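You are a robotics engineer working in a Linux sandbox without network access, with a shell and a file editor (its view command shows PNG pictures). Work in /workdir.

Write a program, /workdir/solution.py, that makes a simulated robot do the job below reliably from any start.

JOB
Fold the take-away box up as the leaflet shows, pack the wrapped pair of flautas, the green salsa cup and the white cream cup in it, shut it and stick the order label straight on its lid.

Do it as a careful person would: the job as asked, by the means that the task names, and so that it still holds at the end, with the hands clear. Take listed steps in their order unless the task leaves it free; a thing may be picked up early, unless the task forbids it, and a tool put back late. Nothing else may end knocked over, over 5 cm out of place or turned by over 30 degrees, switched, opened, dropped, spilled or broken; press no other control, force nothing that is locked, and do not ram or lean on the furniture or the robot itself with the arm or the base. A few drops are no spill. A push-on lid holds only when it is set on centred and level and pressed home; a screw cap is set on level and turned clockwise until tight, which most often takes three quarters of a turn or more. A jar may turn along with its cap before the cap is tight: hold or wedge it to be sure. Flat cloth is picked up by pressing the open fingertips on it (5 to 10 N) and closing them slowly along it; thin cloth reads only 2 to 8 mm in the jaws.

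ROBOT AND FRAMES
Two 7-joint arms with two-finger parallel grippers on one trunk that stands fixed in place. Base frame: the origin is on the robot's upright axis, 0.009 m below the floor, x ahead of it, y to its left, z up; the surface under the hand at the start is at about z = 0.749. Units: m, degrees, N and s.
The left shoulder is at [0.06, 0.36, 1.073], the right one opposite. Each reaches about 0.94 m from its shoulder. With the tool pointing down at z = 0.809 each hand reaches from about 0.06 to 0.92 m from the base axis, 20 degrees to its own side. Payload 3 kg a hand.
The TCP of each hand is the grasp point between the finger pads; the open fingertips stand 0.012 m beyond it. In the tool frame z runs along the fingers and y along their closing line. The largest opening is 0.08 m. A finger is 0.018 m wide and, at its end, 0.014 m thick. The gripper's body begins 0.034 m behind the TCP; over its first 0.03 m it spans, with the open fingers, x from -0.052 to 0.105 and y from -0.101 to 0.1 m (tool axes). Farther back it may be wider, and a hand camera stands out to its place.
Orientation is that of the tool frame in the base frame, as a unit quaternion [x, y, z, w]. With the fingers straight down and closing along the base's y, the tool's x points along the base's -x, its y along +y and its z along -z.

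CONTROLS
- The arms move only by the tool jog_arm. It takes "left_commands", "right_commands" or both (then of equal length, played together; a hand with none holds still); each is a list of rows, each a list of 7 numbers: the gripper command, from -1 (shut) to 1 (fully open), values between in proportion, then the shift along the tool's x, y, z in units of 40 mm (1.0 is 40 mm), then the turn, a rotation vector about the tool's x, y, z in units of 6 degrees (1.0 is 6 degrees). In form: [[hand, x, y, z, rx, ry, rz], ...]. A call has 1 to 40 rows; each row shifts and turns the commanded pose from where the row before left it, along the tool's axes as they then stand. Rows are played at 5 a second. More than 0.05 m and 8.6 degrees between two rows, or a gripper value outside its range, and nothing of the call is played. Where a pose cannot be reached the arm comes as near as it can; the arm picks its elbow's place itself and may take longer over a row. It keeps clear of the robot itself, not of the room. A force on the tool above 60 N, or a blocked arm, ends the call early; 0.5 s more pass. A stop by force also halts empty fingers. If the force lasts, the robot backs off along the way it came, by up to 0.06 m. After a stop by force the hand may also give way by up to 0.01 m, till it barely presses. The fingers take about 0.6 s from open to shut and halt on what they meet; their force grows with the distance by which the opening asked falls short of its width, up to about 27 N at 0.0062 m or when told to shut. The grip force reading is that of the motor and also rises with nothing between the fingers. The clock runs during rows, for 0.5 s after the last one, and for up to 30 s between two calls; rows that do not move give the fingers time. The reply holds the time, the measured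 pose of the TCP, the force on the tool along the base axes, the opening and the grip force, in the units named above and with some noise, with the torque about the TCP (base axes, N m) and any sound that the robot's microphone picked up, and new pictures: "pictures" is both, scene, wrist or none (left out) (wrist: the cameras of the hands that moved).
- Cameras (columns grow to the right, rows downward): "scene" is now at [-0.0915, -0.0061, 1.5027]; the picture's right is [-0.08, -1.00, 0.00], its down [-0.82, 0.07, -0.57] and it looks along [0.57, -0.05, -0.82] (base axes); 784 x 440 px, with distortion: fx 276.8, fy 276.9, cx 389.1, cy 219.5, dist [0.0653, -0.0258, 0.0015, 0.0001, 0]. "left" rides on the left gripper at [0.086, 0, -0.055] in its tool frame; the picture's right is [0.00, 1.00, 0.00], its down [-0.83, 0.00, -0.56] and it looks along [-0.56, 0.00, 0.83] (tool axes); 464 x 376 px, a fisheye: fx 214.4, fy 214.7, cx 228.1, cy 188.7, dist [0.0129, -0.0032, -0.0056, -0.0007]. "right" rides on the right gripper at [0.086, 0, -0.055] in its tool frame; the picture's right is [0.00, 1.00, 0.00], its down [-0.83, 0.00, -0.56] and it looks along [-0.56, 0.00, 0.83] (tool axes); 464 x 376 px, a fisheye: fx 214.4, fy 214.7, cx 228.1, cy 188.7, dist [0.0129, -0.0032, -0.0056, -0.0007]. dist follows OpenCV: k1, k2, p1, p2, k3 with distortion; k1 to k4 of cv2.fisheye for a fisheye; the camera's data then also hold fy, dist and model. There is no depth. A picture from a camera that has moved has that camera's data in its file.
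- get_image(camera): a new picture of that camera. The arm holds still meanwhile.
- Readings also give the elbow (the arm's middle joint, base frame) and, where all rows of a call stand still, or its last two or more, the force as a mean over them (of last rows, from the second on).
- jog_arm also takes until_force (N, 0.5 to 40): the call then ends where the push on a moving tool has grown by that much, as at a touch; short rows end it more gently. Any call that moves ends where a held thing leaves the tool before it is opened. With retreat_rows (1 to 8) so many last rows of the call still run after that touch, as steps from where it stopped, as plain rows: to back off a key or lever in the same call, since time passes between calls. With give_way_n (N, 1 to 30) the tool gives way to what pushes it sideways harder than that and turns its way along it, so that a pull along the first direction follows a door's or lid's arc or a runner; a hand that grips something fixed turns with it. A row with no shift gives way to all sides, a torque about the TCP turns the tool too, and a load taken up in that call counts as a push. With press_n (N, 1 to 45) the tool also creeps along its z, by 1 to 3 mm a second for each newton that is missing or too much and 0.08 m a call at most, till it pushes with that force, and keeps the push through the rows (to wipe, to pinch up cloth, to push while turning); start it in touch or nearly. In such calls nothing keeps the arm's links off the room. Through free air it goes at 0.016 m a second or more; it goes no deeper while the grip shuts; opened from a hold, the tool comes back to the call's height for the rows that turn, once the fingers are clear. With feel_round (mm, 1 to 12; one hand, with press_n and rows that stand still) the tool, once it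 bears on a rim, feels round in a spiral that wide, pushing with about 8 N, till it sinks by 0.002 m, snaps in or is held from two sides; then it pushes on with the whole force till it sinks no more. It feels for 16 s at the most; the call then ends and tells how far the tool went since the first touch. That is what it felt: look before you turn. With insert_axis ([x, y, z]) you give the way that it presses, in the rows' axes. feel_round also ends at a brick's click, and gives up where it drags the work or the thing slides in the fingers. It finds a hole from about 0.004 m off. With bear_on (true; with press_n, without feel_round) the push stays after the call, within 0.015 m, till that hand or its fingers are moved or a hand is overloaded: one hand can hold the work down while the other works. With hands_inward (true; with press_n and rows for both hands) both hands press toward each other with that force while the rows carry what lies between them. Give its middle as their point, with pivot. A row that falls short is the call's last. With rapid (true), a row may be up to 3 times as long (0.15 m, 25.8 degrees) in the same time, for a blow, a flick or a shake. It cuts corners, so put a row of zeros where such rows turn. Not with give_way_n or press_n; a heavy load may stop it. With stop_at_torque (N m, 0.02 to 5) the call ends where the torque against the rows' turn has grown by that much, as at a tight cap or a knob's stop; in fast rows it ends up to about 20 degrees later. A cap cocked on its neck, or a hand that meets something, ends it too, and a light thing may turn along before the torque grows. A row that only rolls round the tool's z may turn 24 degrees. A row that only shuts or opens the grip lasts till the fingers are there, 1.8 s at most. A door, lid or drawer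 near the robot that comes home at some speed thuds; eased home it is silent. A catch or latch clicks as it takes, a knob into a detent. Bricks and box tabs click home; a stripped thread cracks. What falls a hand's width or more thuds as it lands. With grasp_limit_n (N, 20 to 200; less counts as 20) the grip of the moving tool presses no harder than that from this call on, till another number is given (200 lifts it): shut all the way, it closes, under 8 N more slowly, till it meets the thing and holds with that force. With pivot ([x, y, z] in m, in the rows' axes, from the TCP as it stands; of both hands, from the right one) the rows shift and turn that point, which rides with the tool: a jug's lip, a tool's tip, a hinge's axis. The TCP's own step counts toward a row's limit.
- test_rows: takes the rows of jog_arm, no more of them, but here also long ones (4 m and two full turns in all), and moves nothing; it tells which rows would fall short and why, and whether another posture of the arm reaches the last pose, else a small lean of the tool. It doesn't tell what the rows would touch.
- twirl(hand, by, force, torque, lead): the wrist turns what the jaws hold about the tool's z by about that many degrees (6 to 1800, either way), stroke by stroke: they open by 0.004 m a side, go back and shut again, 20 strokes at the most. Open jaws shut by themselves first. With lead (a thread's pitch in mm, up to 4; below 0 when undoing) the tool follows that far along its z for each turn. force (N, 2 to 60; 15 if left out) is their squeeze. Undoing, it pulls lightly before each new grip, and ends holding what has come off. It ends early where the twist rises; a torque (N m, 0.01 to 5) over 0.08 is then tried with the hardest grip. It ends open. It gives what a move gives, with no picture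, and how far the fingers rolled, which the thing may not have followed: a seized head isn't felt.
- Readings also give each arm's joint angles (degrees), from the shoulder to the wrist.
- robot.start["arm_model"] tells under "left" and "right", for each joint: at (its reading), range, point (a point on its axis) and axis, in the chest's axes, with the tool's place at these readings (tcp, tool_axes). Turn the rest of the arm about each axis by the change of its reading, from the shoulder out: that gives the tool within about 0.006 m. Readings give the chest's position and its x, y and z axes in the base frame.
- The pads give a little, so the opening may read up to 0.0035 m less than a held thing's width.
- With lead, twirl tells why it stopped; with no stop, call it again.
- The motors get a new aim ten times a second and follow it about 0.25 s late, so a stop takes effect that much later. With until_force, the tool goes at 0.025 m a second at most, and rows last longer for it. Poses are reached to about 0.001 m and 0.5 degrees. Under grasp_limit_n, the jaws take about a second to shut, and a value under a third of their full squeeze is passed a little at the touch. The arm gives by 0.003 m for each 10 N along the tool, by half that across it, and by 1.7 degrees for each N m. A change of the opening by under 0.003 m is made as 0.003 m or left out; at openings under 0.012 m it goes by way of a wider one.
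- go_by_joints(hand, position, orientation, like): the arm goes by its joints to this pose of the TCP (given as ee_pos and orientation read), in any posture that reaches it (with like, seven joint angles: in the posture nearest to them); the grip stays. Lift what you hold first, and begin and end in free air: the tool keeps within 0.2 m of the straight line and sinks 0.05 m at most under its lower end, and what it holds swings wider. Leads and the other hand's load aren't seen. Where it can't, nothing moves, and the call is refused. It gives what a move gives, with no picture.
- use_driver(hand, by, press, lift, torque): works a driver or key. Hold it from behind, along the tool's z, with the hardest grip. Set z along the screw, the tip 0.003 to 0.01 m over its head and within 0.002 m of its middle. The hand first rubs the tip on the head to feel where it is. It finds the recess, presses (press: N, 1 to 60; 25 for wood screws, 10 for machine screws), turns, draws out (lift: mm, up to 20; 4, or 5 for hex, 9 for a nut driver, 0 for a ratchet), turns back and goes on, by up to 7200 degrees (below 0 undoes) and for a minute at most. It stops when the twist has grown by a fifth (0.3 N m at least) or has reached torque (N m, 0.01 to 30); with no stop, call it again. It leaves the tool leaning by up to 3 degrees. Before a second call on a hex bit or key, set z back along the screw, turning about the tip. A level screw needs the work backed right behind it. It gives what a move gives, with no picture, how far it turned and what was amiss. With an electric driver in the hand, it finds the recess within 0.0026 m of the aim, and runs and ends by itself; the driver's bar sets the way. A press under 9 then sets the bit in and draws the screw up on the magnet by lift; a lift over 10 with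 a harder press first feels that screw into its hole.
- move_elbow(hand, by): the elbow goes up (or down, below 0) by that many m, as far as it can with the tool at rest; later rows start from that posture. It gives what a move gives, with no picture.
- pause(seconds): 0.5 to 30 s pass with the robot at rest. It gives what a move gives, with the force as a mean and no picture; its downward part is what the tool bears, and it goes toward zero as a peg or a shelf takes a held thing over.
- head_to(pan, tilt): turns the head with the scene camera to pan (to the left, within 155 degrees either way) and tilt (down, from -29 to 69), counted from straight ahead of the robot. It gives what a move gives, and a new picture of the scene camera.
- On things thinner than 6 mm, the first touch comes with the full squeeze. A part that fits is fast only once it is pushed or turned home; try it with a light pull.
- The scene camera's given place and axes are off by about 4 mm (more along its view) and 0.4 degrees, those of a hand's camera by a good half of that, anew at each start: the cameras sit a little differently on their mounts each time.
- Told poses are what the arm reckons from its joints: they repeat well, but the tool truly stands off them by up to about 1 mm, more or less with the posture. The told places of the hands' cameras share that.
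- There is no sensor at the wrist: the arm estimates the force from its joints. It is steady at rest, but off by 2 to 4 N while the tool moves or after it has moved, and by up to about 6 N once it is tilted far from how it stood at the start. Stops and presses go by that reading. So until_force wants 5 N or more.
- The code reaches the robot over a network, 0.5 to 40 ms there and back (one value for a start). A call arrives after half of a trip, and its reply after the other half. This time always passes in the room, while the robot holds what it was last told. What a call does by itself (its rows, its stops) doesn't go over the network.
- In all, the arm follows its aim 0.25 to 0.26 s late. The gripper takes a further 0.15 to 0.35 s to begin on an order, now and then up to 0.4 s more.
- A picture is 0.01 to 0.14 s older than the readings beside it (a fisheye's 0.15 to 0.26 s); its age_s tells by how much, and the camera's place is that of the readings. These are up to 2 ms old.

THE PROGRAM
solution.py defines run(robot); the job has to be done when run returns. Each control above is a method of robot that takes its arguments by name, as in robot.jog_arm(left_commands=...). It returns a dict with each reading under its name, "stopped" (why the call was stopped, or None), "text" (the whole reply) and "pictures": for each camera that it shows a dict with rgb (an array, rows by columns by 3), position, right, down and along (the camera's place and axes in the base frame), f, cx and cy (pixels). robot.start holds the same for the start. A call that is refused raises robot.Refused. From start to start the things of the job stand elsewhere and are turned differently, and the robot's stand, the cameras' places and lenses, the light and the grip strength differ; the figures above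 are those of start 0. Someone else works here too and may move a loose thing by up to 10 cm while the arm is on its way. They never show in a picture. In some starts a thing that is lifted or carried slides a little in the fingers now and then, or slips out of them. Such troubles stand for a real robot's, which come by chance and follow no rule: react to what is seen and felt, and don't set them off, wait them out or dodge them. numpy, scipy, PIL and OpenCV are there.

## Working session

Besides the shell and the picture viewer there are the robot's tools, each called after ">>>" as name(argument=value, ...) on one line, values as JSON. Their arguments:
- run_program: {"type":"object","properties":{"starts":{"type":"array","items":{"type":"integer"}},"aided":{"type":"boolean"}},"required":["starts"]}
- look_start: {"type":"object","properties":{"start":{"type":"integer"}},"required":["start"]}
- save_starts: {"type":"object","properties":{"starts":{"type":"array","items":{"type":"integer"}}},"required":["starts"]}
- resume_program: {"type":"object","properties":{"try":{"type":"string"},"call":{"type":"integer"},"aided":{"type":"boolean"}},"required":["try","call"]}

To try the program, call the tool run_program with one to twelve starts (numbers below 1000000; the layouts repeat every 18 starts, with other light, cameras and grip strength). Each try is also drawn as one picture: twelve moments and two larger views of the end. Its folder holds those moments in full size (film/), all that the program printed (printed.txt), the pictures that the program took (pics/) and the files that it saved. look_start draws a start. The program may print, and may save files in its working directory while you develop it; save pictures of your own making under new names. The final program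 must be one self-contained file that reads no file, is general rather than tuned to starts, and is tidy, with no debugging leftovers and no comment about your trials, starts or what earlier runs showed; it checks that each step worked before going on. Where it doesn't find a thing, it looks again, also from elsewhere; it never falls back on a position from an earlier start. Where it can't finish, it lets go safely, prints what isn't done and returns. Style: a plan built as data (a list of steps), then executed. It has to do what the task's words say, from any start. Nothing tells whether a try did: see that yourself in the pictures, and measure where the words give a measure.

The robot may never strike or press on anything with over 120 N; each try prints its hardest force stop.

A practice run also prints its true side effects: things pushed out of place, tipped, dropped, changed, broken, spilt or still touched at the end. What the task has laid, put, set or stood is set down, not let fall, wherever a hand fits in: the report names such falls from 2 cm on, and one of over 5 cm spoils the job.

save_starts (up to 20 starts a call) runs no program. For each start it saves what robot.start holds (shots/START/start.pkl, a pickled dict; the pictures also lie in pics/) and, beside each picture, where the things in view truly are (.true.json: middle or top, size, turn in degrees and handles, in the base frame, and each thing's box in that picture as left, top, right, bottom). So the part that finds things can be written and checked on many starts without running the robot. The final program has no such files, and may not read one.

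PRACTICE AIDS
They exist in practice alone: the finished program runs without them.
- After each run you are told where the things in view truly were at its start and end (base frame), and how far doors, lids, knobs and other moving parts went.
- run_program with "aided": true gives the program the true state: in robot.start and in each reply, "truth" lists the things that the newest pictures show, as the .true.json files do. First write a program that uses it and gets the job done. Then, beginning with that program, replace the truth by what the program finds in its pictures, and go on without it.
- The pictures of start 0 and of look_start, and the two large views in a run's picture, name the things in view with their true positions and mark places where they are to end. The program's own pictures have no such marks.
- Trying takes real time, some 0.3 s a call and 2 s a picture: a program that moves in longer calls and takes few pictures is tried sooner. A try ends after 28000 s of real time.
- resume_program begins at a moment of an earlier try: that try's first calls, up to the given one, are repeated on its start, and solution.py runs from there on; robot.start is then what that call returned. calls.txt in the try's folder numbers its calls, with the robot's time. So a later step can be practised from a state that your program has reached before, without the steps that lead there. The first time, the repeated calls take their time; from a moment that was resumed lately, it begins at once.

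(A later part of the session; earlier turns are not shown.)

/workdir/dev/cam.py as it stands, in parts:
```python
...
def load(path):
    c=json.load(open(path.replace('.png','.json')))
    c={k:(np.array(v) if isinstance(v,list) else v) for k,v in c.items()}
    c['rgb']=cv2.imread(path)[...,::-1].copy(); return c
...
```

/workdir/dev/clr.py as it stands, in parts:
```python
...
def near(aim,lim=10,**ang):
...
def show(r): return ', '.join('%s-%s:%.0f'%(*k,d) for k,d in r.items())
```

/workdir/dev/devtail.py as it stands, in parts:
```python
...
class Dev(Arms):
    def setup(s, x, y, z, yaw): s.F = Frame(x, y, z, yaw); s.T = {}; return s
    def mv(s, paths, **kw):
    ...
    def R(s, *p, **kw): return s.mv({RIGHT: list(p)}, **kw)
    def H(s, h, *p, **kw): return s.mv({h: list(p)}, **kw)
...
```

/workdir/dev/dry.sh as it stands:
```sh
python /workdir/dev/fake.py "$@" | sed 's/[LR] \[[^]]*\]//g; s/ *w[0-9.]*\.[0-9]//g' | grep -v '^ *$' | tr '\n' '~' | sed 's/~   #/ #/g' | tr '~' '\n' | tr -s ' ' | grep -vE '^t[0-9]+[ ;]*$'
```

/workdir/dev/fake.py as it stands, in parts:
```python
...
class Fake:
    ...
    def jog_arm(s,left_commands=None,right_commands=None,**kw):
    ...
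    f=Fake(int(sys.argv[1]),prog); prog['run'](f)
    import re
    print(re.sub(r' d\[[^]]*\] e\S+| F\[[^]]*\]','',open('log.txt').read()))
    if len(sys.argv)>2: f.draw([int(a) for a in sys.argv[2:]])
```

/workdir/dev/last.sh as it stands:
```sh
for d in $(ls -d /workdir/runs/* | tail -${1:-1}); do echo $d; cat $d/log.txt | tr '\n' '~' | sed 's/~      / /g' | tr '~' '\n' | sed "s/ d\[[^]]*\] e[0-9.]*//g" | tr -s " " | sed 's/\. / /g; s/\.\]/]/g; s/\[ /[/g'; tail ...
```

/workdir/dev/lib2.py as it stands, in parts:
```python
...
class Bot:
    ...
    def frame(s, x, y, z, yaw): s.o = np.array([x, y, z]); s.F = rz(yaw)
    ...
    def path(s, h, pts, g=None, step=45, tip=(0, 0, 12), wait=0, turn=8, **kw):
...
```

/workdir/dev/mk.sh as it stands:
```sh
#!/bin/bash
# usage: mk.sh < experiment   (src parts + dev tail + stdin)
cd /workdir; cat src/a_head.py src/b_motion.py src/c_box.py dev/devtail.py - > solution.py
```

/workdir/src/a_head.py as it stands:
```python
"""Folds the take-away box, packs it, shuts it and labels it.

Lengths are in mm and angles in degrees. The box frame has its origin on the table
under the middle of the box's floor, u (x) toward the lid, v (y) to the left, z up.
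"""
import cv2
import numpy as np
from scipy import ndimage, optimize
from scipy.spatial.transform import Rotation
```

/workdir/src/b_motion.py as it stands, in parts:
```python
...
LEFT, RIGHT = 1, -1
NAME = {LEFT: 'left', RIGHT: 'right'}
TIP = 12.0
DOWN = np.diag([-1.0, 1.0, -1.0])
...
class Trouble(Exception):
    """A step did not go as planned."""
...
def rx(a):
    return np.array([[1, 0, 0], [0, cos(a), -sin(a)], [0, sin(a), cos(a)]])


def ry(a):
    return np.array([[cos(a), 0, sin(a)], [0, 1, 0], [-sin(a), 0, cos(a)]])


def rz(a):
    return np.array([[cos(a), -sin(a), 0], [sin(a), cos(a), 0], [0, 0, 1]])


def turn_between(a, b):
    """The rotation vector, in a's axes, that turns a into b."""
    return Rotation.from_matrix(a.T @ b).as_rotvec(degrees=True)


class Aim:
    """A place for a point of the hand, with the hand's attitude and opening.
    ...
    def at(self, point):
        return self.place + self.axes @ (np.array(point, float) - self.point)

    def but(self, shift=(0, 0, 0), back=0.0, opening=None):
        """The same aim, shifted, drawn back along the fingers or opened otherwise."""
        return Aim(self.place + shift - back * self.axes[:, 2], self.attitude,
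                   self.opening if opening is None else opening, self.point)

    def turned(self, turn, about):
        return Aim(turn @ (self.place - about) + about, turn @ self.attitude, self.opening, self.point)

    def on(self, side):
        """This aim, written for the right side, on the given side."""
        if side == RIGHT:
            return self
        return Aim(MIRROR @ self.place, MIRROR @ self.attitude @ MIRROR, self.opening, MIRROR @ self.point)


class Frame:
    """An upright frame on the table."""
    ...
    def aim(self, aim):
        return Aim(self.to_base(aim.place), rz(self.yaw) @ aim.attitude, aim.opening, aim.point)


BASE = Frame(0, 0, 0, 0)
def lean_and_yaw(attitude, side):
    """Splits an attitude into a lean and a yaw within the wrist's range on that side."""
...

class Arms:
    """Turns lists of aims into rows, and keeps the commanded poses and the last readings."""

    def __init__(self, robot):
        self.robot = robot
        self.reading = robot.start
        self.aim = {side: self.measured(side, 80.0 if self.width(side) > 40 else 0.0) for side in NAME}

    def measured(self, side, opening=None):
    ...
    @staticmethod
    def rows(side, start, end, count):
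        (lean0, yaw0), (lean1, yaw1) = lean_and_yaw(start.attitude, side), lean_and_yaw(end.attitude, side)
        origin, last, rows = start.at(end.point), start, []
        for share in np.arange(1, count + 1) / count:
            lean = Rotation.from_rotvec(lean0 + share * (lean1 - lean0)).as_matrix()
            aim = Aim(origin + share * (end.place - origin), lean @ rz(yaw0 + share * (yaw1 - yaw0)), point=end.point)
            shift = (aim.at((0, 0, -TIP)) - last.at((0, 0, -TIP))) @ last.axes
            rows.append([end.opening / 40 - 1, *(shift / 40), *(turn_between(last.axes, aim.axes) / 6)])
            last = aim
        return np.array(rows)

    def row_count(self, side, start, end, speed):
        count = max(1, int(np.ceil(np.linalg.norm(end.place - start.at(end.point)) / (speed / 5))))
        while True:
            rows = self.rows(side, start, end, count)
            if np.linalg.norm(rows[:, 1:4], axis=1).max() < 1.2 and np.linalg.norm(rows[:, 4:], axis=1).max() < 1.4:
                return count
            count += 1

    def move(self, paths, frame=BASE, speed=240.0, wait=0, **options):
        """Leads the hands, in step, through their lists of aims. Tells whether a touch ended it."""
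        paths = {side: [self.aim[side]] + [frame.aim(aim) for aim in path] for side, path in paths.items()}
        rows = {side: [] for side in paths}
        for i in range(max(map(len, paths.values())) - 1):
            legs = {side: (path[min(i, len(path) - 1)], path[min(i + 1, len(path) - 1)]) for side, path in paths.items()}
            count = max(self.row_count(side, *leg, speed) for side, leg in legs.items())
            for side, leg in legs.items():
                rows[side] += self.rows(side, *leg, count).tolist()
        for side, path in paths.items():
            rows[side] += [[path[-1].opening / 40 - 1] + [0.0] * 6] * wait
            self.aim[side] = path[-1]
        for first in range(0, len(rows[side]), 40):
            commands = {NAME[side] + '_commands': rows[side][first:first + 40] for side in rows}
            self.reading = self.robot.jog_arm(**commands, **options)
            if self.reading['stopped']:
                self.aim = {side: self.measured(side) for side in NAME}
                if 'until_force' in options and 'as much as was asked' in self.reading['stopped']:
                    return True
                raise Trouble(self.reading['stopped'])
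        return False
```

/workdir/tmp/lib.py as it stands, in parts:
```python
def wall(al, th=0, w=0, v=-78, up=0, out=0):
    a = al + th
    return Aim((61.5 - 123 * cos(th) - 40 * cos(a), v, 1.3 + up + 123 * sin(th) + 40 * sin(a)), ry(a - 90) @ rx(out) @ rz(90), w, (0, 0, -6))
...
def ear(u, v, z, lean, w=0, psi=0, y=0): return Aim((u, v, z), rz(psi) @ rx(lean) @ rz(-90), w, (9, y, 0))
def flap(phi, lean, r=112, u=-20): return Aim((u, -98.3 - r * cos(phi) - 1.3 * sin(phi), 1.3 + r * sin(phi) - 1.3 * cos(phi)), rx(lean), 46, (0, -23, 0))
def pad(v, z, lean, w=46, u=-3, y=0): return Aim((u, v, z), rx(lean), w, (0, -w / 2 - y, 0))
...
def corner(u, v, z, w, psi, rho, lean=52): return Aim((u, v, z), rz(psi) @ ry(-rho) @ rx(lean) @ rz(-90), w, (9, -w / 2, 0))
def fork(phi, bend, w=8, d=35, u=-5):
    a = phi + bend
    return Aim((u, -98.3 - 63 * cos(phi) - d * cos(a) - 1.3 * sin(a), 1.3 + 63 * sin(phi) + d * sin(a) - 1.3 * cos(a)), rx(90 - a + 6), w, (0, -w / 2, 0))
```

```bash
cd /workdir
cat > tmp/s.py <<'E'
exec(open('/workdir/dev/clr.py').read()); exec(open('/workdir/tmp/lib.py').read())
A=dict(front=90,right_outer=90,right_top=20,right_inner=17,right_back_ear=90,right_front_ear=90)
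def t(a,**k):
    r=near(a,16,**dict(A,**k)); print('   ',k,show({k:v for k,v in r.items() if not(k[0] in('fA','fB') and ('outer' in k[1] or 'ear' in k[1] or 'top' in k[1]))}))
for z,lean in ((37,55),(46,62),(50,65),(50,70)):
    print(z,lean)
    t(corner(20,-103,z,80,11,0,lean),back=66); t(corner(2,-103,z,80,11,0,lean),back=70); t(corner(-16,-100,z,80,8,0,lean),back=90); t(corner(-16,-100,z,80,8,0,lean),back=90,lid=8)
print('roll')
for psi,rho,lean in ((-4,0,65),(-4,0,50),(-4,15,50),(-4,30,50),(-4,40,45),(-10,15,50),(-10,30,50),(-10,40,45),(-10,45,40)):
    a=corner(-16,-100,50,44,psi,rho,lean); print(psi,rho,lean,a.at((9,22,0)),a.at((-9,22,0))); t(a,back=90)
a=corner(-16,-100,50,44,-10,42,45); b=pad(-100,50,45,44,-7); b=Aim(b.at(a.point),b.attitude,44,a.point)
(l0,y0),(l1,y1)=lean_and_yaw(a.attitude,RIGHT),lean_and_yaw(b.attitude,RIGHT)
for s in np.linspace(0,1,6):
    c=Aim(a.place,Rotation.from_rotvec(l0+s*(l1-l0)).as_matrix()@rz(y0+s*(y1-y0)),44,a.point); print(s,c.at((9,22,0)),c.at((-9,22,0)),c.at((-9,-22,0))); t(c,back=90)
E
python tmp/s.py; grep -n "8[1-6]\.[0-9] s" runs/040_start14/calls.txt
```

```text
37 55
    {'back': 66} body-right wing:7, block-table:16
    {'back': 70} body-right wing:7, block-table:16, fA-back:4, fA-right wing:14
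    {'back': 90} body-right wing:13, block-table:16, fA-back:0
    {'back': 90, 'lid': 8} body-right wing:14, block-table:16, cam-lid:10, cam-right wing:4, stalk-right wing:10, fA-back:0
46 62
    {'back': 66} body-right wing:9, block-table:16, fA-back:14, fA-lid:16, fA-right wing:14
    {'back': 70} body-right wing:8, block-table:16, fA-back:1, fA-lid:12, fA-right wing:11
    {'back': 90} body-right wing:15, block-table:16, fA-back:0
    {'back': 90, 'lid': 8} body-right wing:15, block-table:16, cam-lid:15, cam-right wing:2, stalk-right wing:8, fA-back:0
50 65
    {'back': 66} body-right wing:9, block-table:16, fA-back:13, fA-lid:13, fA-right wing:12
    {'back': 70} body-right wing:8, block-table:16, fA-back:0, fA-lid:9, fA-right wing:9
    {'back': 90} body-right wing:15, block-table:16, cam-right wing:15, fA-back:0, fA-lid:14, fA-right wing:14
    {'back': 90, 'lid': 8} body-right wing:15, block-table:16, cam-right wing:3, stalk-right wing:8, fA-back:0, fA-lid:14, fA-right wing:14
50 70
    {'back': 66} body-right wing:13, block-table:10, fA-back:13, fA-lid:13, fA-right wing:14
    {'back': 70} body-right wing:13, block-table:10, fA-back:0, fA-lid:9, fA-right wing:10
    {'back': 90} block-table:10, cam-right wing:15, fA-back:0, fA-lid:14, fA-right wing:15
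    {'back': 90, 'lid': 8} block-table:10, cam-right wing:3, stalk-right wing:9, fA-back:0, fA-lid:14, fA-right wing:16
roll
-4 0 65 [  27.9 -103.1   50. ] [  27.4 -110.7   33.7]
    {'back': 90} block-table:16
-4 0 50 [  27.9 -103.1   50. ] [  27.1 -114.6   36.2]
    {'back': 90} body-right wing:14
-4 15 50 [  26.4 -103.    61.4] [  29.2 -114.8   48.1]
    {'back': 90} body-right wing:2, fA-right inner:9
-4 30 50 [  22.  -102.7   72. ] [  28.1 -114.7   60.1]
    {'back': 90} body-right wing:0, fA-right inner:6
-4 40 45 [  17.6 -102.4   78.3] [  24.9 -115.6   68.5]
    {'back': 90} body-table:13, body-right wing:5, fA-right inner:8
-10 15 50 [  25.9 -107.4   61.4] [  27.4 -119.4   48.1]
    {'back': 90} body-right wing:9, fA-right inner:14
-10 30 50 [  21.5 -106.6   72. ] [  26.3 -119.2   60.1]
    {'back': 90} body-right wing:6, fA-right inner:10
-10 40 45 [  17.2 -105.9   78.3] [  23.  -119.8   68.5]
    {'back': 90} body-table:13, body-right wing:13, fA-right inner:11
-10 45 40 [  14.6 -105.4   81.1] [  20.3 -120.4   72.9]
    {'back': 90} body-table:10, cam-right inner:15, fA-right inner:13
0.0 [  16.2 -105.7   79.4] [  22.4 -119.7   70. ] [  -9.8 -114.    40.5]
    {'back': 90} body-table:11, body-right wing:16, fA-right inner:12
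0.2 [ 14.6 -94.3  81.1] [  24.1 -107.9   74.2] [  -6.5 -113.6   43.1]
    {'back': 90} body-table:14, body-right wing:2, fA-right inner:4
0.4 [ 10.2 -83.9  81.5] [ 23.  -95.6  76.8] [  -3.2 -111.7   45.3]
    {'back': 90} body-lid:15, body-right wing:4, fA-right inner:0
0.6000000000000001 [  3.2 -75.7  81.3] [ 18.7 -84.3  78.4] [  -0.4 -108.6   47.2]
    {'back': 90} body-lid:12, body-tuck:16, body-right wing:12, block-right wing:11, fA-right inner:0
0.8 [ -5.9 -70.5  81. ] [ 11.5 -75.   79.7] [   1.4 -104.5   48.6]
    {'back': 90} block-right wing:11, fA-right inner:0
1.0 [-16.  -68.9  81.1] [  2.  -68.9  81.1] [   2. -100.   50.]
    {'back': 90} fA-right inner:0
57:57 81.3 s jog_arm
58:58 81.3 s get_image
59:59 82.8 s jog_arm
60:60 82.9 s get_image
61:61 84.0 s jog_arm
62:62 84.0 s get_image
63:63 84.9 s jog_arm
64:64 84.9 s get_image
65:65 85.9 s jog_arm
66:66 85.9 s get_image
67:67 86.8 s jog_arm
68:68 86.8 s get_image
```

```bash
cd /workdir && python - <<'E'
s=open('src/b_motion.py').read()
s=s.replace("def rows(side, start, end, count):","def rows(side, start, end, count, ease=False):")
s=s.replace("            rows.append([end.opening / 40 - 1,","            opening = start.opening + share * (end.opening - start.opening) if ease else end.opening\n            rows.append([opening / 40 - 1,")
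s=s.replace("""    def row_count(self, side, start, end, speed):
        count = max(1, int(np.ceil(np.linalg.norm(end.place - start.at(end.point)) / (speed / 5))))""","""    def row_count(self, side, start, end, speed, ease):
        way = max(np.linalg.norm(end.place - start.at(end.point)), ease * abs(end.opening - start.opening))
        count = max(1, int(np.ceil(way / (speed / 5))))""")
s=s.replace("wait=0, **options):","wait=0, ease=False, **options):").replace("*leg, speed) for","*leg, speed, ease) for").replace("*leg, count).tolist()","*leg, count, ease).tolist()")
s=s.replace("""            self.aim[side] = path[-1]
""","""            if ease:
                for row, later in zip(rows[side], rows[side][1:]):
                    row[0] = later[0]
            self.aim[side] = path[-1]
""")
open('src/b_motion.py','w').write(s)
E
cat > tmp/e43.py <<'E'
def main(robot):
    B = Dev(robot).setup(450, -38, 740, 0); h = RIGHT
    L = lambda *a, **k: B.H(h, *[x.on(h) for x in a], **k)
    look = lambda: B.look(NAME[h])
    L(corner(20, -130, 44, 80, 6, 0, 59), corner(20, -103, 49, 80, 11, 0, 66), speed=60); look()
    L(corner(-18, -102, 50, 80, 10, 0, 66), speed=60); look()
    L(corner(-19, -91, 50, 80, 4, 0, 66), speed=30, wait=2); look()
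    L(corner(-18, -93, 50, 80, -9, 0, 60), speed=30, wait=2); look()
    L(corner(-18, -93, 50, 46, -9, 0, 50), speed=30, ease=True, wait=2); look()
    L(corner(-18, -93, 50, 46, -10, 40, 45), wait=2); look()
    for lean, z in ((45, 50), (28, 50), (12, 49), (2, 47), (2, 36), (2, 27)):
        L(pad(-93, z, lean, 46, -9), speed=40, wait=2); look()
    L(pad(-99, 26, 0, 20, -9), speed=25, ease=True, wait=2); look()
    L(pad(-100, 26, 0, 12, -9), speed=25, ease=True, wait=2); look()
    L(pad(-95, 26, 0, 0, -9), wait=4); look()
    L(pad(-110, 26, 0, 30, -9), wait=3); B.look(NAME[h], 'scene')
E
cat tmp/lib.py tmp/e43.py | dev/mk.sh
```

```text
(no output)
```

>>> resume_program(try="040_start14", call=58, aided=true)

```text
start 14: the program ran to its end; ended at 108 s after 33 calls; force stops 0; side effects: order box front is still touched; order box right inner is still touched; picture: runs/043_start14/film.png
truly, at the start (base frame, m): take-away box middle [0.506, -0.002, 0.741], turned -96.0 degrees; wrapped pair of flautas middle [0.502, 0.328, 0.76], turned -78.0 degrees; take-away box inside top [0.509, -0.003, 0.743], turned -96.0 degrees; green salsa cup middle [0.4, 0.346, 0.76], turned -78.0 degrees; white cream cup middle [0.415, 0.272, 0.76], turned -78.0 degrees; order label middle [0.583, -0.401, 0.815], turned -75.0 degrees; take-away box right wall top middle [0.487, -0.166, 0.741], turned to 0.0 degrees (shut 90.0, open 0.0); take-away box right outer wall middle [0.491, -0.131, 0.741], turned to 0.0 degrees (shut 90.0, open 0.0); take-away box right inner wall middle [0.483, -0.2, 0.741], turned to 0.0 degrees (shut 90.0, open 0.0); take-away box left inner wall middle [0.528, 0.196, 0.741], turned to 0.0 degrees (shut 90.0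, open 0.0); pink prep board middle [0.447, 0.317, 0.743], turned -78.0 degrees; take-away box right back ear middle [0.583, -0.134, 0.741], turned to 0.0 degrees (shut 90.0, open 0.0); take-away box left wall top middle [0.524, 0.162, 0.741], turned to 0.0 degrees (shut 90.0, open 0.0); take-away box left outer wall middle [0.52, 0.127, 0.741], turned to 0.0 degrees (shut 90.0, open 0.0); take-away box right front ear middle [0.401, -0.113, 0.741], turned to -0.0 degrees (shut 90.0, open 0.0); take-away box left front ear middle [0.428, 0.13, 0.741], turned to -0.0 degrees (shut 90.0, open 0.0)
truly, at the end (base frame, m): take-away box middle [0.45, -0.038, 0.741], turned -90.0 degrees; wrapped pair of flautas middle [0.502, 0.328, 0.76], turned -78.0 degrees; take-away box inside top [0.454, -0.038, 0.743], turned -90.0 degrees; green salsa cup middle [0.4, 0.346, 0.76], turned -78.0 degrees; white cream cup middle [0.415, 0.272, 0.76], turned -78.0 degrees; order label middle [0.583, -0.401, 0.815], turned -75.0 degrees; take-away box right inner wall middle [0.45, -0.118, 0.779], turned to 83.3 degrees (shut 90.0, open 0.0); take-away box right outer wall middle [0.45, -0.137, 0.773], turned to 88.3 degrees (shut 90.0, open 0.0); take-away box right wall top middle [0.45, -0.135, 0.805], turned to 71.2 degrees (shut 90.0, open 0.0); take-away box right front ear middle [0.416, -0.133, 0.772], turned to 89.4 degrees (shut 90.0, open 0.0); take-away box right back ear middle [0.488, -0.134, 0.775], turned to 89.2 degrees (shut 90.0, open 0.0); take-away box left front ear middle [0.388, 0.084, 0.771], turned to -0.3 degrees (shut 90.0, open 0.0); take-away box front wall middle [0.388, -0.038, 0.772], turned to 89.4 degrees (shut 90.0, open 0.0); take-away box left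 outer wall middle [0.45, 0.092, 0.742], turned to 0.5 degrees (shut 90.0, open 0.0); take-away box left wall top middle [0.45, 0.127, 0.742], turned to 1.2 degrees (shut 90.0, open 0.0); take-away box back wall middle [0.515, -0.038, 0.773], turned to 83.0 degrees (shut 90.0, open 0.0)
truly, parts that move: take-away box right wall top turns from 90 (shut) to 0 (open) degrees: 0 at the start, -0.1 to 98.1 on the way, 71.2 at the end; take-away box right outer wall turns from 90 (shut) to 0 (open) degrees: 0 at the start, 0 to 90.6 on the way, 88.3 at the end; take-away box right inner wall turns from 90 (shut) to 0 (open) degrees: 0 at the start, -0.1 to 89.3 on the way, 83.3 at the end; take-away box left inner wall turns from 90 (shut) to 0 (open) degrees: 0 at the start, 0 to 3.9 on the way, 3.6 at the end; take-away box right back ear turns from 90 (shut) to 0 (open) degrees: 0 at the start, 0 to 124.4 on the way, 89.2 at the end; take-away box left wall top turns from 90 (shut) to 0 (open) degrees: 0 at the start, 0 to 5.2 on the way, 1.2 at the end; take-away box left outer wall turns from 90 (shut) to 0 (open) degrees: 0 at the start, -0.6 to 2.1 on the way, 0.5 at the end; take-away box right front ear turns from 90 (shut) to 0 (open) degrees: -0 at the start, -0 to 128.6 on the way, 89.4 at the end
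```

```bash
cd /workdir && dev/last.sh 1
```

```text
/workdir/runs/043_start14
t83 R [20 -103 49] w79.9 F[-0.2 -2.9 1.7] box [0 0 1] y0 t0 BW=65 FW=90 RBE=87 RFE=89 RIW=17 ROW=84 RWT=20
t84 R [-18 -102 50] w79.9 F[1.3 -3.2 1.3] box [-1 0 1] y0 t0 BW=91 FW=90 RBE=89 RFE=89 RIW=17 ROW=87 RWT=20
t86 R [-19 -91 50] w80.1 F[2.9 -11.4 -0.9] box [-1 2 1] y0 t0 BW=91 FW=90 RBE=90 RFE=90 RIW=17 ROW=90 RWT=20
t87 R [-18 -93 50] w79.6 F[-0.2 -9.7 0 ] box [2 3 1] y1 t0 BW^91 FW=90 RBE=90 RFE=90 RIW=17 ROW=90 RWT=20
t89 R [-18 -93 50] w46.2 F[-0.6 -10.5 0.7] box [2 4 1] y1 t0 BW^90 FW=89 RBE=90 RFE=90 RIW=17 ROW=90 RWT=20
t91 R [-18 -93 50] w46.2 F[1 -8.1 1.5] box [3 4 1] y1 t0 BW^90 FW=89 RBE=90 RFE=90 RIW=17 ROW=90 RWT=20
t94 R [-9 -93 50] w46.9 F[-0.7 -7.2 0.6] box [4 4 1] y2 t0 BW^92 FW=89 RBE=90 RFE=90 RIW=29 ROW=90 RWT=38
t96 R [-9 -93 50] w46.9 F[0 -8.7 0.2] box [3 4 1] y2 t0 BW^91 FW=89 RBE=90 RFE=90 RIW=35 ROW=90 RWT=51
t97 R [-9 -93 49] w46.9 F[-0.1 -6.6 4.9] box [3 4 1] y2 t0 BW=90 FW=89 RBE=90 RFE=90 RIW=35 ROW=90 RWT=67
t98 R [-9 -93 47] w47.1 F[0.2 -6.1 7.6] box [3 4 1] y2 t0 BW=90 FW=89 RBE=90 RFE=90 RIW=34 ROW=90 RWT=78
t100 R [-9 -93 36] w47.1 F[0.4 -8.7 11.1] box [3 4 1] y2 t0 BW=90 FW=89 RBE=90 RFE=90 RIW=33 ROW=90 RWT=90
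t101 R [-9 -93 27] w45.3 F[-1.3 -10.9 13.3] box [3 4 1] y2 t0 BW=89 FW=89 RBE=90 RFE=90 RIW=33 ROW=90 RWT=98
t103 R [-9 -99 26] w21.1 F[-2.3 -0 9.2] box [3 2 1] y1 t0 BW=86 FW=89 RBE=90 RFE=90 RIW=62 ROW=90 RWT=98
t105 R [-9 -100 26] w18.3 F[-4.1 1.4 8.2] box [3 0 1] y1 t0 BW=84 FW=88 RBE=90 RFE=90 RIW=75 ROW=89 RWT=89
t106 R [-9 -95 26] w16.5 F[-4 1.2 8.9] box [3 0 1] y1 t0 BW=84 FW=88 RBE=90 RFE=90 RIW=84 ROW=90 RWT=83
t108 R [-9 -110 26] w29.9 F[0.1 -2 1.4] right hand out of reach, approached as far as the arm can: row 1 (row 1: the arm can't take that pose from this posture; short by 0.0 m and 3.0 degrees) box [0 0 1] y0 t0 BW=83 FW=89 RBE=89 RFE=89 RIW=83 ROW=88 RWT=71
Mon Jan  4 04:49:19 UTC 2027
```

```bash
cd /workdir && python - <<'E'
for r in ('040','043'):
    for l in open(f'runs/{r}_start14/joints.txt').read().split('\n')[-14:]: print(l[:2], l[l.rfind('['):])
E
grep "^1 " runs/040_start14/joints.txt | tail -1 | sed 's/.*\[/[/'; grep -n "10[0-3]\.[0-9] s" runs/043_start14/calls.txt; python -c "
import pickle; s=pickle.load(open('shots/14/start.pkl','rb')); print(s['arm_model']['right']['range'], s['arm_model']['left']['range'])"
```

```text
-1 [4.9, 29.4, 6.6, 134.2, 78.0, 53.2, 20.5]
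-1 [4.9, 28.8, 7.5, 135.7, 83.3, 51.3, 19.6]
-1 [3.4, 26.3, 9.3, 141.3, 102.4, 47.5, 13.9]
-1 [3.7, 22.3, 10.0, 144.8, 103.3, 46.8, 14.3]
-1 [5.5, 18.6, 9.7, 150.4, 125.6, 50.0, -24.4]
-1 [12.4, 16.1, 8.2, 144.8, 91.8, 42.3, -64.4]
-1 [21.0, 15.2, 9.7, 144.2, 77.6, 23.0, -43.1]
-1 [35.1, 16.5, 0.3, 145.7, 43.6, 14.2, -6.5]
-1 [52.4, 19.5, -16.8, 144.0, 17.9, 18.2, 19.4]
-1 [50.5, 21.1, -15.2, 144.1, 19.6, 16.4, 17.4]
-1 [48.6, 21.9, -13.9, 144.5, 20.9, 15.0, 15.3]
-1 [53.2, 22.5, -16.2, 149.6, 20.3, 1.6, 18.4]
-1 [47.8, 21.7, -13.7, 145.1, 20.4, 14.5, 15.5]
 
-1 [0.7, 25.9, 10.2, 141.8, 100.3, 52.6, 13.7]
-1 [5.1, 21.3, 11.7, 144.4, 101.1, 41.4, 18.4]
-1 [12.8, 16.0, 9.0, 153.0, 151.4, 45.3, -46.0]
-1 [15.6, 16.4, 7.1, 144.8, 91.4, 39.1, -62.4]
-1 [23.6, 15.7, 8.3, 144.4, 77.5, 22.1, -42.0]
-1 [36.9, 16.4, -0.9, 146.0, 44.2, 14.6, -6.5]
-1 [51.5, 18.0, -15.3, 144.8, 21.4, 18.1, 16.5]
-1 [50.6, 19.9, -14.1, 144.2, 22.8, 16.8, 15.3]
-1 [49.7, 21.3, -13.0, 143.9, 23.9, 15.8, 14.5]
-1 [50.0, 21.0, -14.4, 145.2, 22.5, 15.0, 14.6]
-1 [47.6, 20.5, -12.5, 145.9, 24.3, 14.0, 11.9]
-1 [47.0, 20.4, -12.0, 146.0, 24.8, 13.7, 11.3]
-1 [45.1, 20.0, -10.0, 146.4, 26.6, 12.8, 9.2]
 
[-0.2, 27.9, 41.9, 149.6, 23.9, -4.3, -77.6]
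81:81 101.1 s jog_arm
82:82 101.1 s get_image
83:83 103.2 s jog_arm
84:84 103.3 s get_image
[[-164.0, 164.0], [-99.0, 99.0], [-164.0, 164.0], [6.0, 174.0], [-164.0, 164.0], [-33.0, 179.0], [-209.0, 119.0]] [[-164.0, 164.0], [-99.0, 99.0], [-164.0, 164.0], [6.0, 174.0], [-164.0, 164.0], [-33.0, 179.0], [-209.0, 119.0]]
```

```bash
cd /workdir
cat > tmp/e44.py <<'E'
def main(robot):
    B = Dev(robot).setup(450, -38, 740, 0); h = RIGHT
    L = lambda *a, **k: B.H(h, *[x.on(h) for x in a], **k)
    look = lambda: B.look(NAME[h])
    L(pad(-93, 27, 2, 46, -9), speed=40, wait=2); look()
    L(pad(-94, 27, -1, 24, -9), speed=25, ease=True, wait=2); look()
    L(pad(-94, 27, 7, 17, -9), speed=15, ease=True, wait=2); look()
    L(pad(-94, 27, 10, 12, -9), speed=15, ease=True, wait=2); look()
    L(pad(-94, 27, 0, 9, -9), speed=15, ease=True, wait=4); look()
    L(pad(-89.5, 27, 0, 0, -9), speed=15, wait=4); look()
    L(pad(-94.5, 27, 0, 10, -9), speed=15, wait=4); look()
    for z in (21, 18, 15):
        L(pad(-94.5, z, 0, 10, -9), speed=15, wait=2); look()
    L(pad(-95, z, 0, 0, -9), speed=15, wait=4); look()
    L(pad(-110, z, 0, 30, -9), wait=3); B.look(NAME[h], 'scene')
E
sed -i 's/self.aim = {side: self.measured(side, 80.0 if self.width(side) > 40 else 0.0) for side in NAME}/self.aim = {side: self.measured(side, min(self.width(side), 80.0)) for side in NAME}/' src/b_motion.py
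cat tmp/lib.py tmp/e44.py | dev/mk.sh
```

```text
(no output)
```

>>> resume_program(try="043_start14", call=82, aided=true)

```text
start 14: the program ran to its end; ended at 104 s after 3 calls; force stops 0; side effects: order box front is still touched; order box right side is still touched; order box right inner is still touched; picture: runs/044_start14/film.png
truly, at the start (base frame, m): take-away box middle [0.506, -0.002, 0.741], turned -96.0 degrees; wrapped pair of flautas middle [0.502, 0.328, 0.76], turned -78.0 degrees; take-away box inside top [0.509, -0.003, 0.743], turned -96.0 degrees; green salsa cup middle [0.4, 0.346, 0.76], turned -78.0 degrees; white cream cup middle [0.415, 0.272, 0.76], turned -78.0 degrees; order label middle [0.583, -0.401, 0.815], turned -75.0 degrees; take-away box right wall top middle [0.487, -0.166, 0.741], turned to 0.0 degrees (shut 90.0, open 0.0); take-away box right outer wall middle [0.491, -0.131, 0.741], turned to 0.0 degrees (shut 90.0, open 0.0); take-away box right inner wall middle [0.483, -0.2, 0.741], turned to 0.0 degrees (shut 90.0, open 0.0); take-away box left inner wall middle [0.528, 0.196, 0.741], turned to 0.0 degrees (shut 90.0, open 0.0); pink prep board middle [0.447, 0.317, 0.743], turned -78.0 degrees; take-away box right back ear middle [0.583, -0.134, 0.741], turned to 0.0 degrees (shut 90.0, open 0.0); take-away box left wall top middle [0.524, 0.162, 0.741], turned to 0.0 degrees (shut 90.0, open 0.0); take-away box left outer wall middle [0.52, 0.127, 0.741], turned to 0.0 degrees (shut 90.0, open 0.0); take-away box right front ear middle [0.401, -0.113, 0.741], turned to -0.0 degrees (shut 90.0, open 0.0); take-away box left front ear middle [0.428, 0.13, 0.741], turned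 to -0.0 degrees (shut 90.0, open 0.0)
truly, at the end (base frame, m): take-away box middle [0.453, -0.03, 0.741], turned -88.0 degrees; wrapped pair of flautas middle [0.502, 0.328, 0.76], turned -78.0 degrees; take-away box inside top [0.457, -0.03, 0.743], turned -88.0 degrees; green salsa cup middle [0.4, 0.346, 0.76], turned -78.0 degrees; white cream cup middle [0.415, 0.272, 0.76], turned -78.0 degrees; order label middle [0.583, -0.401, 0.815], turned -75.0 degrees; take-away box right inner wall middle [0.455, -0.111, 0.774], turned to 62.0 degrees (shut 90.0, open 0.0); take-away box right outer wall middle [0.456, -0.128, 0.773], turned to 89.8 degrees (shut 90.0, open 0.0); take-away box right front ear middle [0.421, -0.126, 0.772], turned to 89.6 degrees (shut 90.0, open 0.0); take-away box right wall top middle [0.456, -0.125, 0.804], turned to 98.0 degrees (shut 90.0, open 0.0); take-away box left front ear middle [0.387, 0.09, 0.772], turned to -0.3 degrees (shut 90.0, open 0.0); take-away box right back ear middle [0.492, -0.124, 0.773], turned to 89.6 degrees (shut 90.0, open 0.0); take-away box front wall middle [0.391, -0.032, 0.773], turned to 89.0 degrees (shut 90.0, open 0.0); take-away box left outer wall middle [0.449, 0.1, 0.741], turned to 0.3 degrees (shut 90.0, open 0.0); take-away box back wall middle [0.516, -0.028, 0.773], turned to 86.3 degrees (shut 90.0, open 0.0); take-away box left wall top middle [0.448, 0.135, 0.742], turned to 1.2 degrees (shut 90.0, open 0.0)
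truly, parts that move: take-away box right wall top turns from 90 (shut) to 0 (open) degrees: 0 at the start, 0 to 99.2 on the way, 98 at the end; take-away box right outer wall turns from 90 (shut) to 0 (open) degrees: 0 at the start, 0 to 90.4 on the way, 89.8 at the end; take-away box right inner wall turns from 90 (shut) to 0 (open) degrees: 0 at the start, 0 to 62 on the way, 62 at the end; take-away box left inner wall turns from 90 (shut) to 0 (open) degrees: 0 at the start, 0 to 0 on the way, 0 at the end; take-away box right back ear turns from 90 (shut) to 0 (open) degrees: 0 at the start, 0 to 90 on the way, 89.6 at the end; take-away box left wall top turns from 90 (shut) to 0 (open) degrees: 0 at the start, 0 to 1.2 on the way, 1.2 at the end; take-away box left outer wall turns from 90 (shut) to 0 (open) degrees: 0 at the start, 0 to 0.4 on the way, 0.3 at the end; take-away box right front ear turns from 90 (shut) to 0 (open) degrees: -0 at the start, -0 to 90 on the way, 89.6 at the end
```

```bash
cd /workdir && dev/last.sh 1
```

```text
/workdir/runs/044_start14
t102 R [-9 -93 27] w45.5 F[-1.6 -15.2 19.4] box [3 5 1] y2 t0 BW=89 FW=89 RBE=90 RFE=90 RIW=34 ROW=90 RWT=99
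t104 R [-9 -94 27] w22.2 F[0.5 -3.8 0.9] stopped in row 5 (right hand): the held thing left the tool; the commanded pose is now the measured one
TROUBLE stopped in row 5 (right hand): the held thing left the tool; the commanded pose is now the measured one
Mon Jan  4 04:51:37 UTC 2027
```

```bash
cd /workdir && python - <<'E'
s=open('src/b_motion.py').read()
a=s.index("class Arms:")
s=s[:a]+'''def row(start, end):
    """The jog row that leads from one aim to the next."""
    shift = (end.at((0, 0, -TIP)) - start.at((0, 0, -TIP))) @ start.axes
    return [end.opening / 40 - 1, *(shift / 40), *(turn_between(start.axes, end.axes) / 6)]


def between(side, start, end, count, ease=False):
    """So many evenly spaced aims from start to end. With ease the opening changes evenly too."""
    (lean0, yaw0), (lean1, yaw1) = lean_and_yaw(start.attitude, side), lean_and_yaw(end.attitude, side)
    origin, opening = start.at(end.point), start.opening if ease else end.opening
    return [Aim(origin + share * (end.place - origin),
                Rotation.from_rotvec(lean0 + share * (lean1 - lean0)).as_matrix() @ rz(yaw0 + share * (yaw1 - yaw0)),
                opening + share * (end.opening - opening), end.point) for share in np.arange(1, count + 1) / count]


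def row_count(side, start, end, speed, ease):
    way = max(np.linalg.norm(end.place - start.at(end.point)), ease * abs(end.opening - start.opening))
    count = max(1, int(np.ceil(way / (speed / 5))))
    while True:
        aims = [start] + between(side, start, end, count)
        rows = np.array([row(a, b) for a, b in zip(aims, aims[1:])])
        if np.linalg.norm(rows[:, 1:4], axis=1).max() < 1.15 and np.linalg.norm(rows[:, 4:], axis=1).max() < 1.35:
            return count
        count += 1


class Arms:
    """Plays lists of aims as rows, and keeps the commanded poses and the last readings."""

    def __init__(self, robot):
        self.robot = robot
        self.reading = robot.start
        self.aim = {side: self.measured(side, min(self.width(side), 80.0)) for side in NAME}

    def measured(self, side, opening=None):
        axes = Rotation.from_quat(self.reading[NAME[side] + '_orientation']).as_matrix()
        place = 1000 * np.array(self.reading[NAME[side] + '_ee_pos']) + TIP * axes[:, 2]
        return Aim(place, axes @ DOWN, self.aim[side].opening if opening is None else opening)

    def width(self, side):
        return 1000 * self.reading[NAME[side] + '_gripper_width']

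    def force(self, side):
        return np.array(self.reading.get(NAME[side] + '_mean force', self.reading[NAME[side] + '_force']))

    def steps(self, paths, speed, ease=False):
        """One aim a row for each hand, so that the hands pass their aims in step."""
        paths = {side: [self.aim[side]] + path for side, path in paths.items()}
        steps = {side: [] for side in paths}
        for i in range(max(map(len, paths.values())) - 1):
            legs = {side: (path[min(i, len(path) - 1)], path[min(i + 1, len(path) - 1)]) for side, path in paths.items()}
            count = max(row_count(side, *leg, speed, ease) for side, leg in legs.items())
            for side, leg in legs.items():
                steps[side] += between(side, *leg, count, ease)
        if ease:  # the fingers lag behind the arm, so they get their orders a row early
            steps = {side: [a.but(opening=b.opening) for a, b in zip(aims, aims[1:] + aims[-1:])]
                     for side, aims in steps.items()}
        return steps

    def move(self, paths, frame=BASE, speed=240.0, wait=0, ease=False, **options):
        """Leads the hands through their lists of aims. Tells whether a touch ended it."""
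        steps = self.steps({side: [frame.aim(aim) for aim in path] for side, path in paths.items()}, speed, ease)
        steps = {side: aims + aims[-1:] * wait for side, aims in steps.items()}
        while any(steps.values()):
            commands = {NAME[side] + '_commands': [row(a, b) for a, b in zip([self.aim[side]] + aims, aims[:40])]
                        for side, aims in steps.items()}
            self.reading = self.robot.jog_arm(**commands, **options)
            stop = self.reading['stopped']
            if not stop:
                self.aim.update({side: aims[:40][-1] for side, aims in steps.items()})
                steps = {side: aims[40:] for side, aims in steps.items()}
                continue
            asked, self.aim = self.aim, {side: self.measured(side, min(self.width(side), 80.0)) for side in NAME}
            for side in NAME:
                self.aim[side].opening = steps.get(side, [asked[side]])[-1].opening
            if 'until_force' in options and 'as much as was asked' in stop:
                return True
            if 'left the tool' not in stop:
                raise Trouble(stop)
            # Card that slides between open fingers is reported as lost; the grips are checked by their width.
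            done = int(re.search(r'row (\\d+)', stop).group(1)) if 'row ' in stop else 40
            rest = {side: steps[side][done:] or steps[side][-1:] if side in steps else [asked[side]] for side in NAME}
            steps = self.steps(rest, max(speed, 60.0))
        return False
'''
open('src/b_motion.py','w').write(s)
s=open('src/a_head.py').read()
s=s.replace("import cv2\n","import re\n\nimport cv2\n")
open('src/a_head.py','w').write(s)
E
sed -i 's/L(pad(-93, 27, 2, 46, -9), speed=40, wait=2); look()/L(pad(-94, 29, 2, 46, -9), speed=40)/' tmp/e44.py
cat tmp/lib.py tmp/first2.py tmp/e38.py | dev/mk.sh; dev/dry.sh 14 | tail -3
cat tmp/lib.py tmp/e44.py | dev/mk.sh
```

```text
t94 arms:27(block/body)
t96 arms:35(block/body)
t98 arms:38(block/body)
```

>>> resume_program(try="043_start14", call=82, aided=true)

```text
start 14: the program ran to its end; ended at 124 s after 25 calls; force stops 0; side effects: order box front is still touched; order box right roll is still touched; picture: runs/045_start14/film.png
truly, at the start (base frame, m): take-away box middle [0.506, -0.002, 0.741], turned -96.0 degrees; wrapped pair of flautas middle [0.502, 0.328, 0.76], turned -78.0 degrees; take-away box inside top [0.509, -0.003, 0.743], turned -96.0 degrees; green salsa cup middle [0.4, 0.346, 0.76], turned -78.0 degrees; white cream cup middle [0.415, 0.272, 0.76], turned -78.0 degrees; order label middle [0.583, -0.401, 0.815], turned -75.0 degrees; take-away box right wall top middle [0.487, -0.166, 0.741], turned to 0.0 degrees (shut 90.0, open 0.0); take-away box right outer wall middle [0.491, -0.131, 0.741], turned to 0.0 degrees (shut 90.0, open 0.0); take-away box right inner wall middle [0.483, -0.2, 0.741], turned to 0.0 degrees (shut 90.0, open 0.0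); take-away box left inner wall middle [0.528, 0.196, 0.741], turned to 0.0 degrees (shut 90.0, open 0.0); pink prep board middle [0.447, 0.317, 0.743], turned -78.0 degrees; take-away box right back ear middle [0.583, -0.134, 0.741], turned to 0.0 degrees (shut 90.0, open 0.0); take-away box left wall top middle [0.524, 0.162, 0.741], turned to 0.0 degrees (shut 90.0, open 0.0); take-away box left outer wall middle [0.52, 0.127, 0.741], turned to 0.0 degrees (shut 90.0, open 0.0); take-away box right front ear middle [0.401, -0.113, 0.741], turned to -0.0 degrees (shut 90.0, open 0.0); take-away box left front ear middle [0.428, 0.13, 0.741], turned to -0.0 degrees (shut 90.0, open 0.0)
truly, at the end (base frame, m): take-away box middle [0.45, -0.032, 0.742], turned -90.0 degrees; wrapped pair of flautas middle [0.502, 0.328, 0.76], turned -78.0 degrees; take-away box inside top [0.454, -0.032, 0.743], turned -90.0 degrees; green salsa cup middle [0.4, 0.346, 0.76], turned -78.0 degrees; white cream cup middle [0.415, 0.272, 0.76], turned -78.0 degrees; order label middle [0.583, -0.401, 0.815], turned -75.0 degrees; take-away box right outer wall middle [0.451, -0.13, 0.773], turned to 89.6 degrees (shut 90.0, open 0.0); take-away box right inner wall middle [0.451, -0.123, 0.775], turned to 98.7 degrees (shut 90.0, open 0.0); take-away box right front ear middle [0.416, -0.127, 0.772], turned to 89.5 degrees (shut 90.0, open 0.0); take-away box right wall top middle [0.451, -0.127, 0.805], turned to 80.5 degrees (shut 90.0, open 0.0); take-away box right back ear middle [0.486, -0.127, 0.773], turned to 89.5 degrees (shut 90.0, open 0.0); take-away box left front ear middle [0.388, 0.09, 0.772], turned to -0.3 degrees (shut 90.0, open 0.0); take-away box front wall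 middle [0.389, -0.032, 0.773], turned to 89.6 degrees (shut 90.0, open 0.0); take-away box left outer wall middle [0.45, 0.098, 0.742], turned to 0.3 degrees (shut 90.0, open 0.0); take-away box back wall middle [0.513, -0.032, 0.773], turned to 87.6 degrees (shut 90.0, open 0.0); take-away box left wall top middle [0.45, 0.133, 0.742], turned to 1.0 degrees (shut 90.0, open 0.0)
truly, parts that move: take-away box right wall top turns from 90 (shut) to 0 (open) degrees: 0 at the start, 0 to 99 on the way, 80.5 at the end; take-away box right outer wall turns from 90 (shut) to 0 (open) degrees: 0 at the start, 0 to 90.4 on the way, 89.6 at the end; take-away box right inner wall turns from 90 (shut) to 0 (open) degrees: 0 at the start, 0 to 109.2 on the way, 98.7 at the end; take-away box left inner wall turns from 90 (shut) to 0 (open) degrees: 0 at the start, 0 to 0 on the way, 0 at the end; take-away box right back ear turns from 90 (shut) to 0 (open) degrees: 0 at the start, 0 to 90 on the way, 89.5 at the end; take-away box left wall top turns from 90 (shut) to 0 (open) degrees: 0 at the start, 0 to 1.2 on the way, 1 at the end; take-away box left outer wall turns from 90 (shut) to 0 (open) degrees: 0 at the start, 0 to 0.3 on the way, 0.3 at the end; take-away box right front ear turns from 90 (shut) to 0 (open) degrees: -0 at the start, -0 to 90 on the way, 89.5 at the end
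```

```bash
cd /workdir && dev/last.sh 1
```

```text
/workdir/runs/045_start14
t102 R [-9 -94 29] w45.3 F[-1.6 -12.9 17 ] 
t105 R [-9 -94 27] w23.8 F[-2 -0.3 1.9] box [2 7 2] y1 t0 BW=86 FW=89 RBE=89 RFE=90 RIW=65 ROW=89 RWT=96
t107 R [-9 -94 27] w17.2 F[-0.9 2.5 -0.1] box [2 6 2] y0 t0 BW=84 FW=89 RBE=89 RFE=90 RIW=87 ROW=89 RWT=81
t108 R [-9 -94 27] w14.7 F[-2.8 4.8 1 ] box [1 5 2] y0 t0 BW=83 FW=89 RBE=89 RFE=90 RIW=96 ROW=89 RWT=75
t110 R [-9 -94 27] w9.2 F[-4.6 2.1 4.5] box [2 6 1] y0 t0 BW^82 FW=89 RBE=90 RFE=90 RIW=109 ROW=90 RWT=71
t112 R [-9 -89.5 27 ] w9.2 F[-4.8 2 6.2] box [2 6 1] y0 t0 BW^83 FW=89 RBE=90 RFE=90 RIW=109 ROW=90 RWT=71
t115 R [-9 -94.5 27 ] w10.3 F[-2.6 0 0.8] box [1 6 2] y0 t1 BW=83 FW=89 RBE=90 RFE=90 RIW=109 ROW=90 RWT=69
t116 R [-9 -94.5 21 ] w9.7 F[-2.9 1.6 4.1] box [1 6 2] y0 t0 BW=83 FW=89 RBE=90 RFE=90 RIW=105 ROW=90 RWT=75
t118 R [-9 -94.5 18 ] w9.7 F[-4.5 1.3 6.7] heard: click, click box [1 6 2] y0 t0 BW=84 FW=89 RBE=90 RFE=90 RIW=100 ROW=90 RWT=80
t119 R [-9 -94.5 15 ] w9.7 F[-4.1 1.9 13 ] box [1 6 2] y0 t0 BW=88 FW=90 RBE=90 RFE=90 RIW=100 ROW=90 RWT=80
t120 R [-9 -95 15] w9.2 F[-4.6 10 12.8] box [1 4 2] y0 t0 BW=88 FW=90 RBE=90 RFE=90 RIW=100 ROW=90 RWT=80
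t124 R [-9 -110 15] w30.4 F[-1.8 0.6 0.9] box [0 6 2] y0 t0 BW=88 FW=90 RBE=90 RFE=90 RIW=99 ROW=90 RWT=80
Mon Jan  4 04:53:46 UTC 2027
```

```bash
cd /workdir
tail -1 runs/045_start14/calls.txt
cat > tmp/lib2.py <<'E'
def ears(B, h):
    M = lambda *a, **k: B.H(h, *[x.on(h) for x in a], **k)
    M(ear(-88, -135, 100, 35), ear(-88, -135, 38, 35))
    M(ear(-55, -127, 38, 40), ear(-32, -106, 38, 40), ear(-28, -80, 38, 45, 0, -10), speed=100)
    M(ear(-28, -135, 38, 45), ear(-10, -170, 45, 30, 80), ear(108, -165, 45, 35, 80, y=40), speed=150)
    M(ear(108, -136, 36, 35, 80, y=40), speed=100)
    M(ear(55, -128, 38, 40, 80, 5, y=40), ear(36, -108, 38, 48, 80, 10, y=40), speed=100)
    M(ear(28, -106, 38, 52, 50, 0, y=25), wait=2)
    M(ear(28, -73, 33, 57, 50, 0, y=25), speed=60, wait=12); B.look(NAME[h])
    M(ear(28, -135, 38, 45, 50, 0, y=25), speed=60)
E
cat > tmp/e46.py <<'E'
def main(robot):
    B = Dev(robot).setup(450, -32, 740, 0); h = LEFT
    g = lambda z, w, p=10, u=-20: Aim((u, -95, z), ry(p), w)
    M = lambda *a, **k: B.H(h, *[x.on(h) for x in a], **k)
    look = lambda: B.look(NAME[h])
    B.R(g(24, 30), speed=60); B.R(g(24, 0), wait=3)
    a = wall(90, w=50, v=-72, up=1, out=20).on(LEFT)
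    B.L(a, wait=2); B.L(a.but(back=70)); look()
    ears(B, LEFT); M(ear(-10, -180, 70, 40, 46), Aim((-40, -215, 170), rx(25), 46))
    up = lambda a: a.turned(rx(-15), (0, 99.6, 0))
    B.R(up(g(24, 0).on(LEFT)).on(LEFT), speed=60); look()
    M(up(pad(-245, 40, 37, u=-10)), up(pad(-245, -16, 37, u=-10)))
    M(up(pad(-217, -14, 40, u=-10)), up(flap(0, 42, 116, -10)), up(fork(12, 25, 46, 50)), up(fork(14, 30, 46)), speed=70); look()
    M(up(fork(14, 30)), speed=35, wait=1); look()
    B.mv({h: [fork(40, 20).on(h)], -h: [g(24, 0)]}, speed=60); look()
    M(fork(58, 12), fork(75, 8), fork(90, 3), speed=80, wait=8); look()
    M(pad(-100, 100, 25), speed=35); M(pad(-72, 96, 45), pad(-60, 84, 55), speed=80); look()
    M(pad(-150, 105, 55), pad(-175, 110, 45, 80), corner(-16, -175, 75, 46, 0, 0, 40), corner(-16, -160, 42, 46, 0, 0, 48), speed=120); look()
    B.R(g(24, 36), wait=3); stop = lambda v, z, lean=40: Aim((0, v, z), rx(lean) @ rz(-90), 80, (9, 0, 0))
    B.R(g(85, 36), stop(-125, 90), stop(-112, 36)); B.R(stop(-100, 36), speed=40); look()
    M(corner(-16, -130, 44, 46, 0, 0, 55), corner(-16, -101, 50, 46, -9, 0, 55), speed=60); look()
    M(corner(-18, -99, 50, 46, -10, 40, 45), wait=2); look()
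    for lean, z, w in ((45, 50, 46), (28, 50, 46), (12, 49, 46), (2, 45, 44), (2, 34, 38), (0, 27, 26), (7, 27, 17), (10, 27, 12), (0, 27, 9), (0, 27, 10)):
        M(pad(-99, z, lean, w, -9), speed=30, ease=True, wait=1); look()
    for z in (21, 18, 15):
        M(pad(-99.5, z, 0, 10, -9), speed=15, wait=2); look()
    M(pad(-110, z, 0, 30, -9), wait=3); M(pad(-110, 100, 0, 30, -9)); B.look(NAME[h], 'scene')
E
cat tmp/lib.py tmp/lib2.py tmp/e46.py | dev/mk.sh
```

```text
107 123.6 s get_image
```

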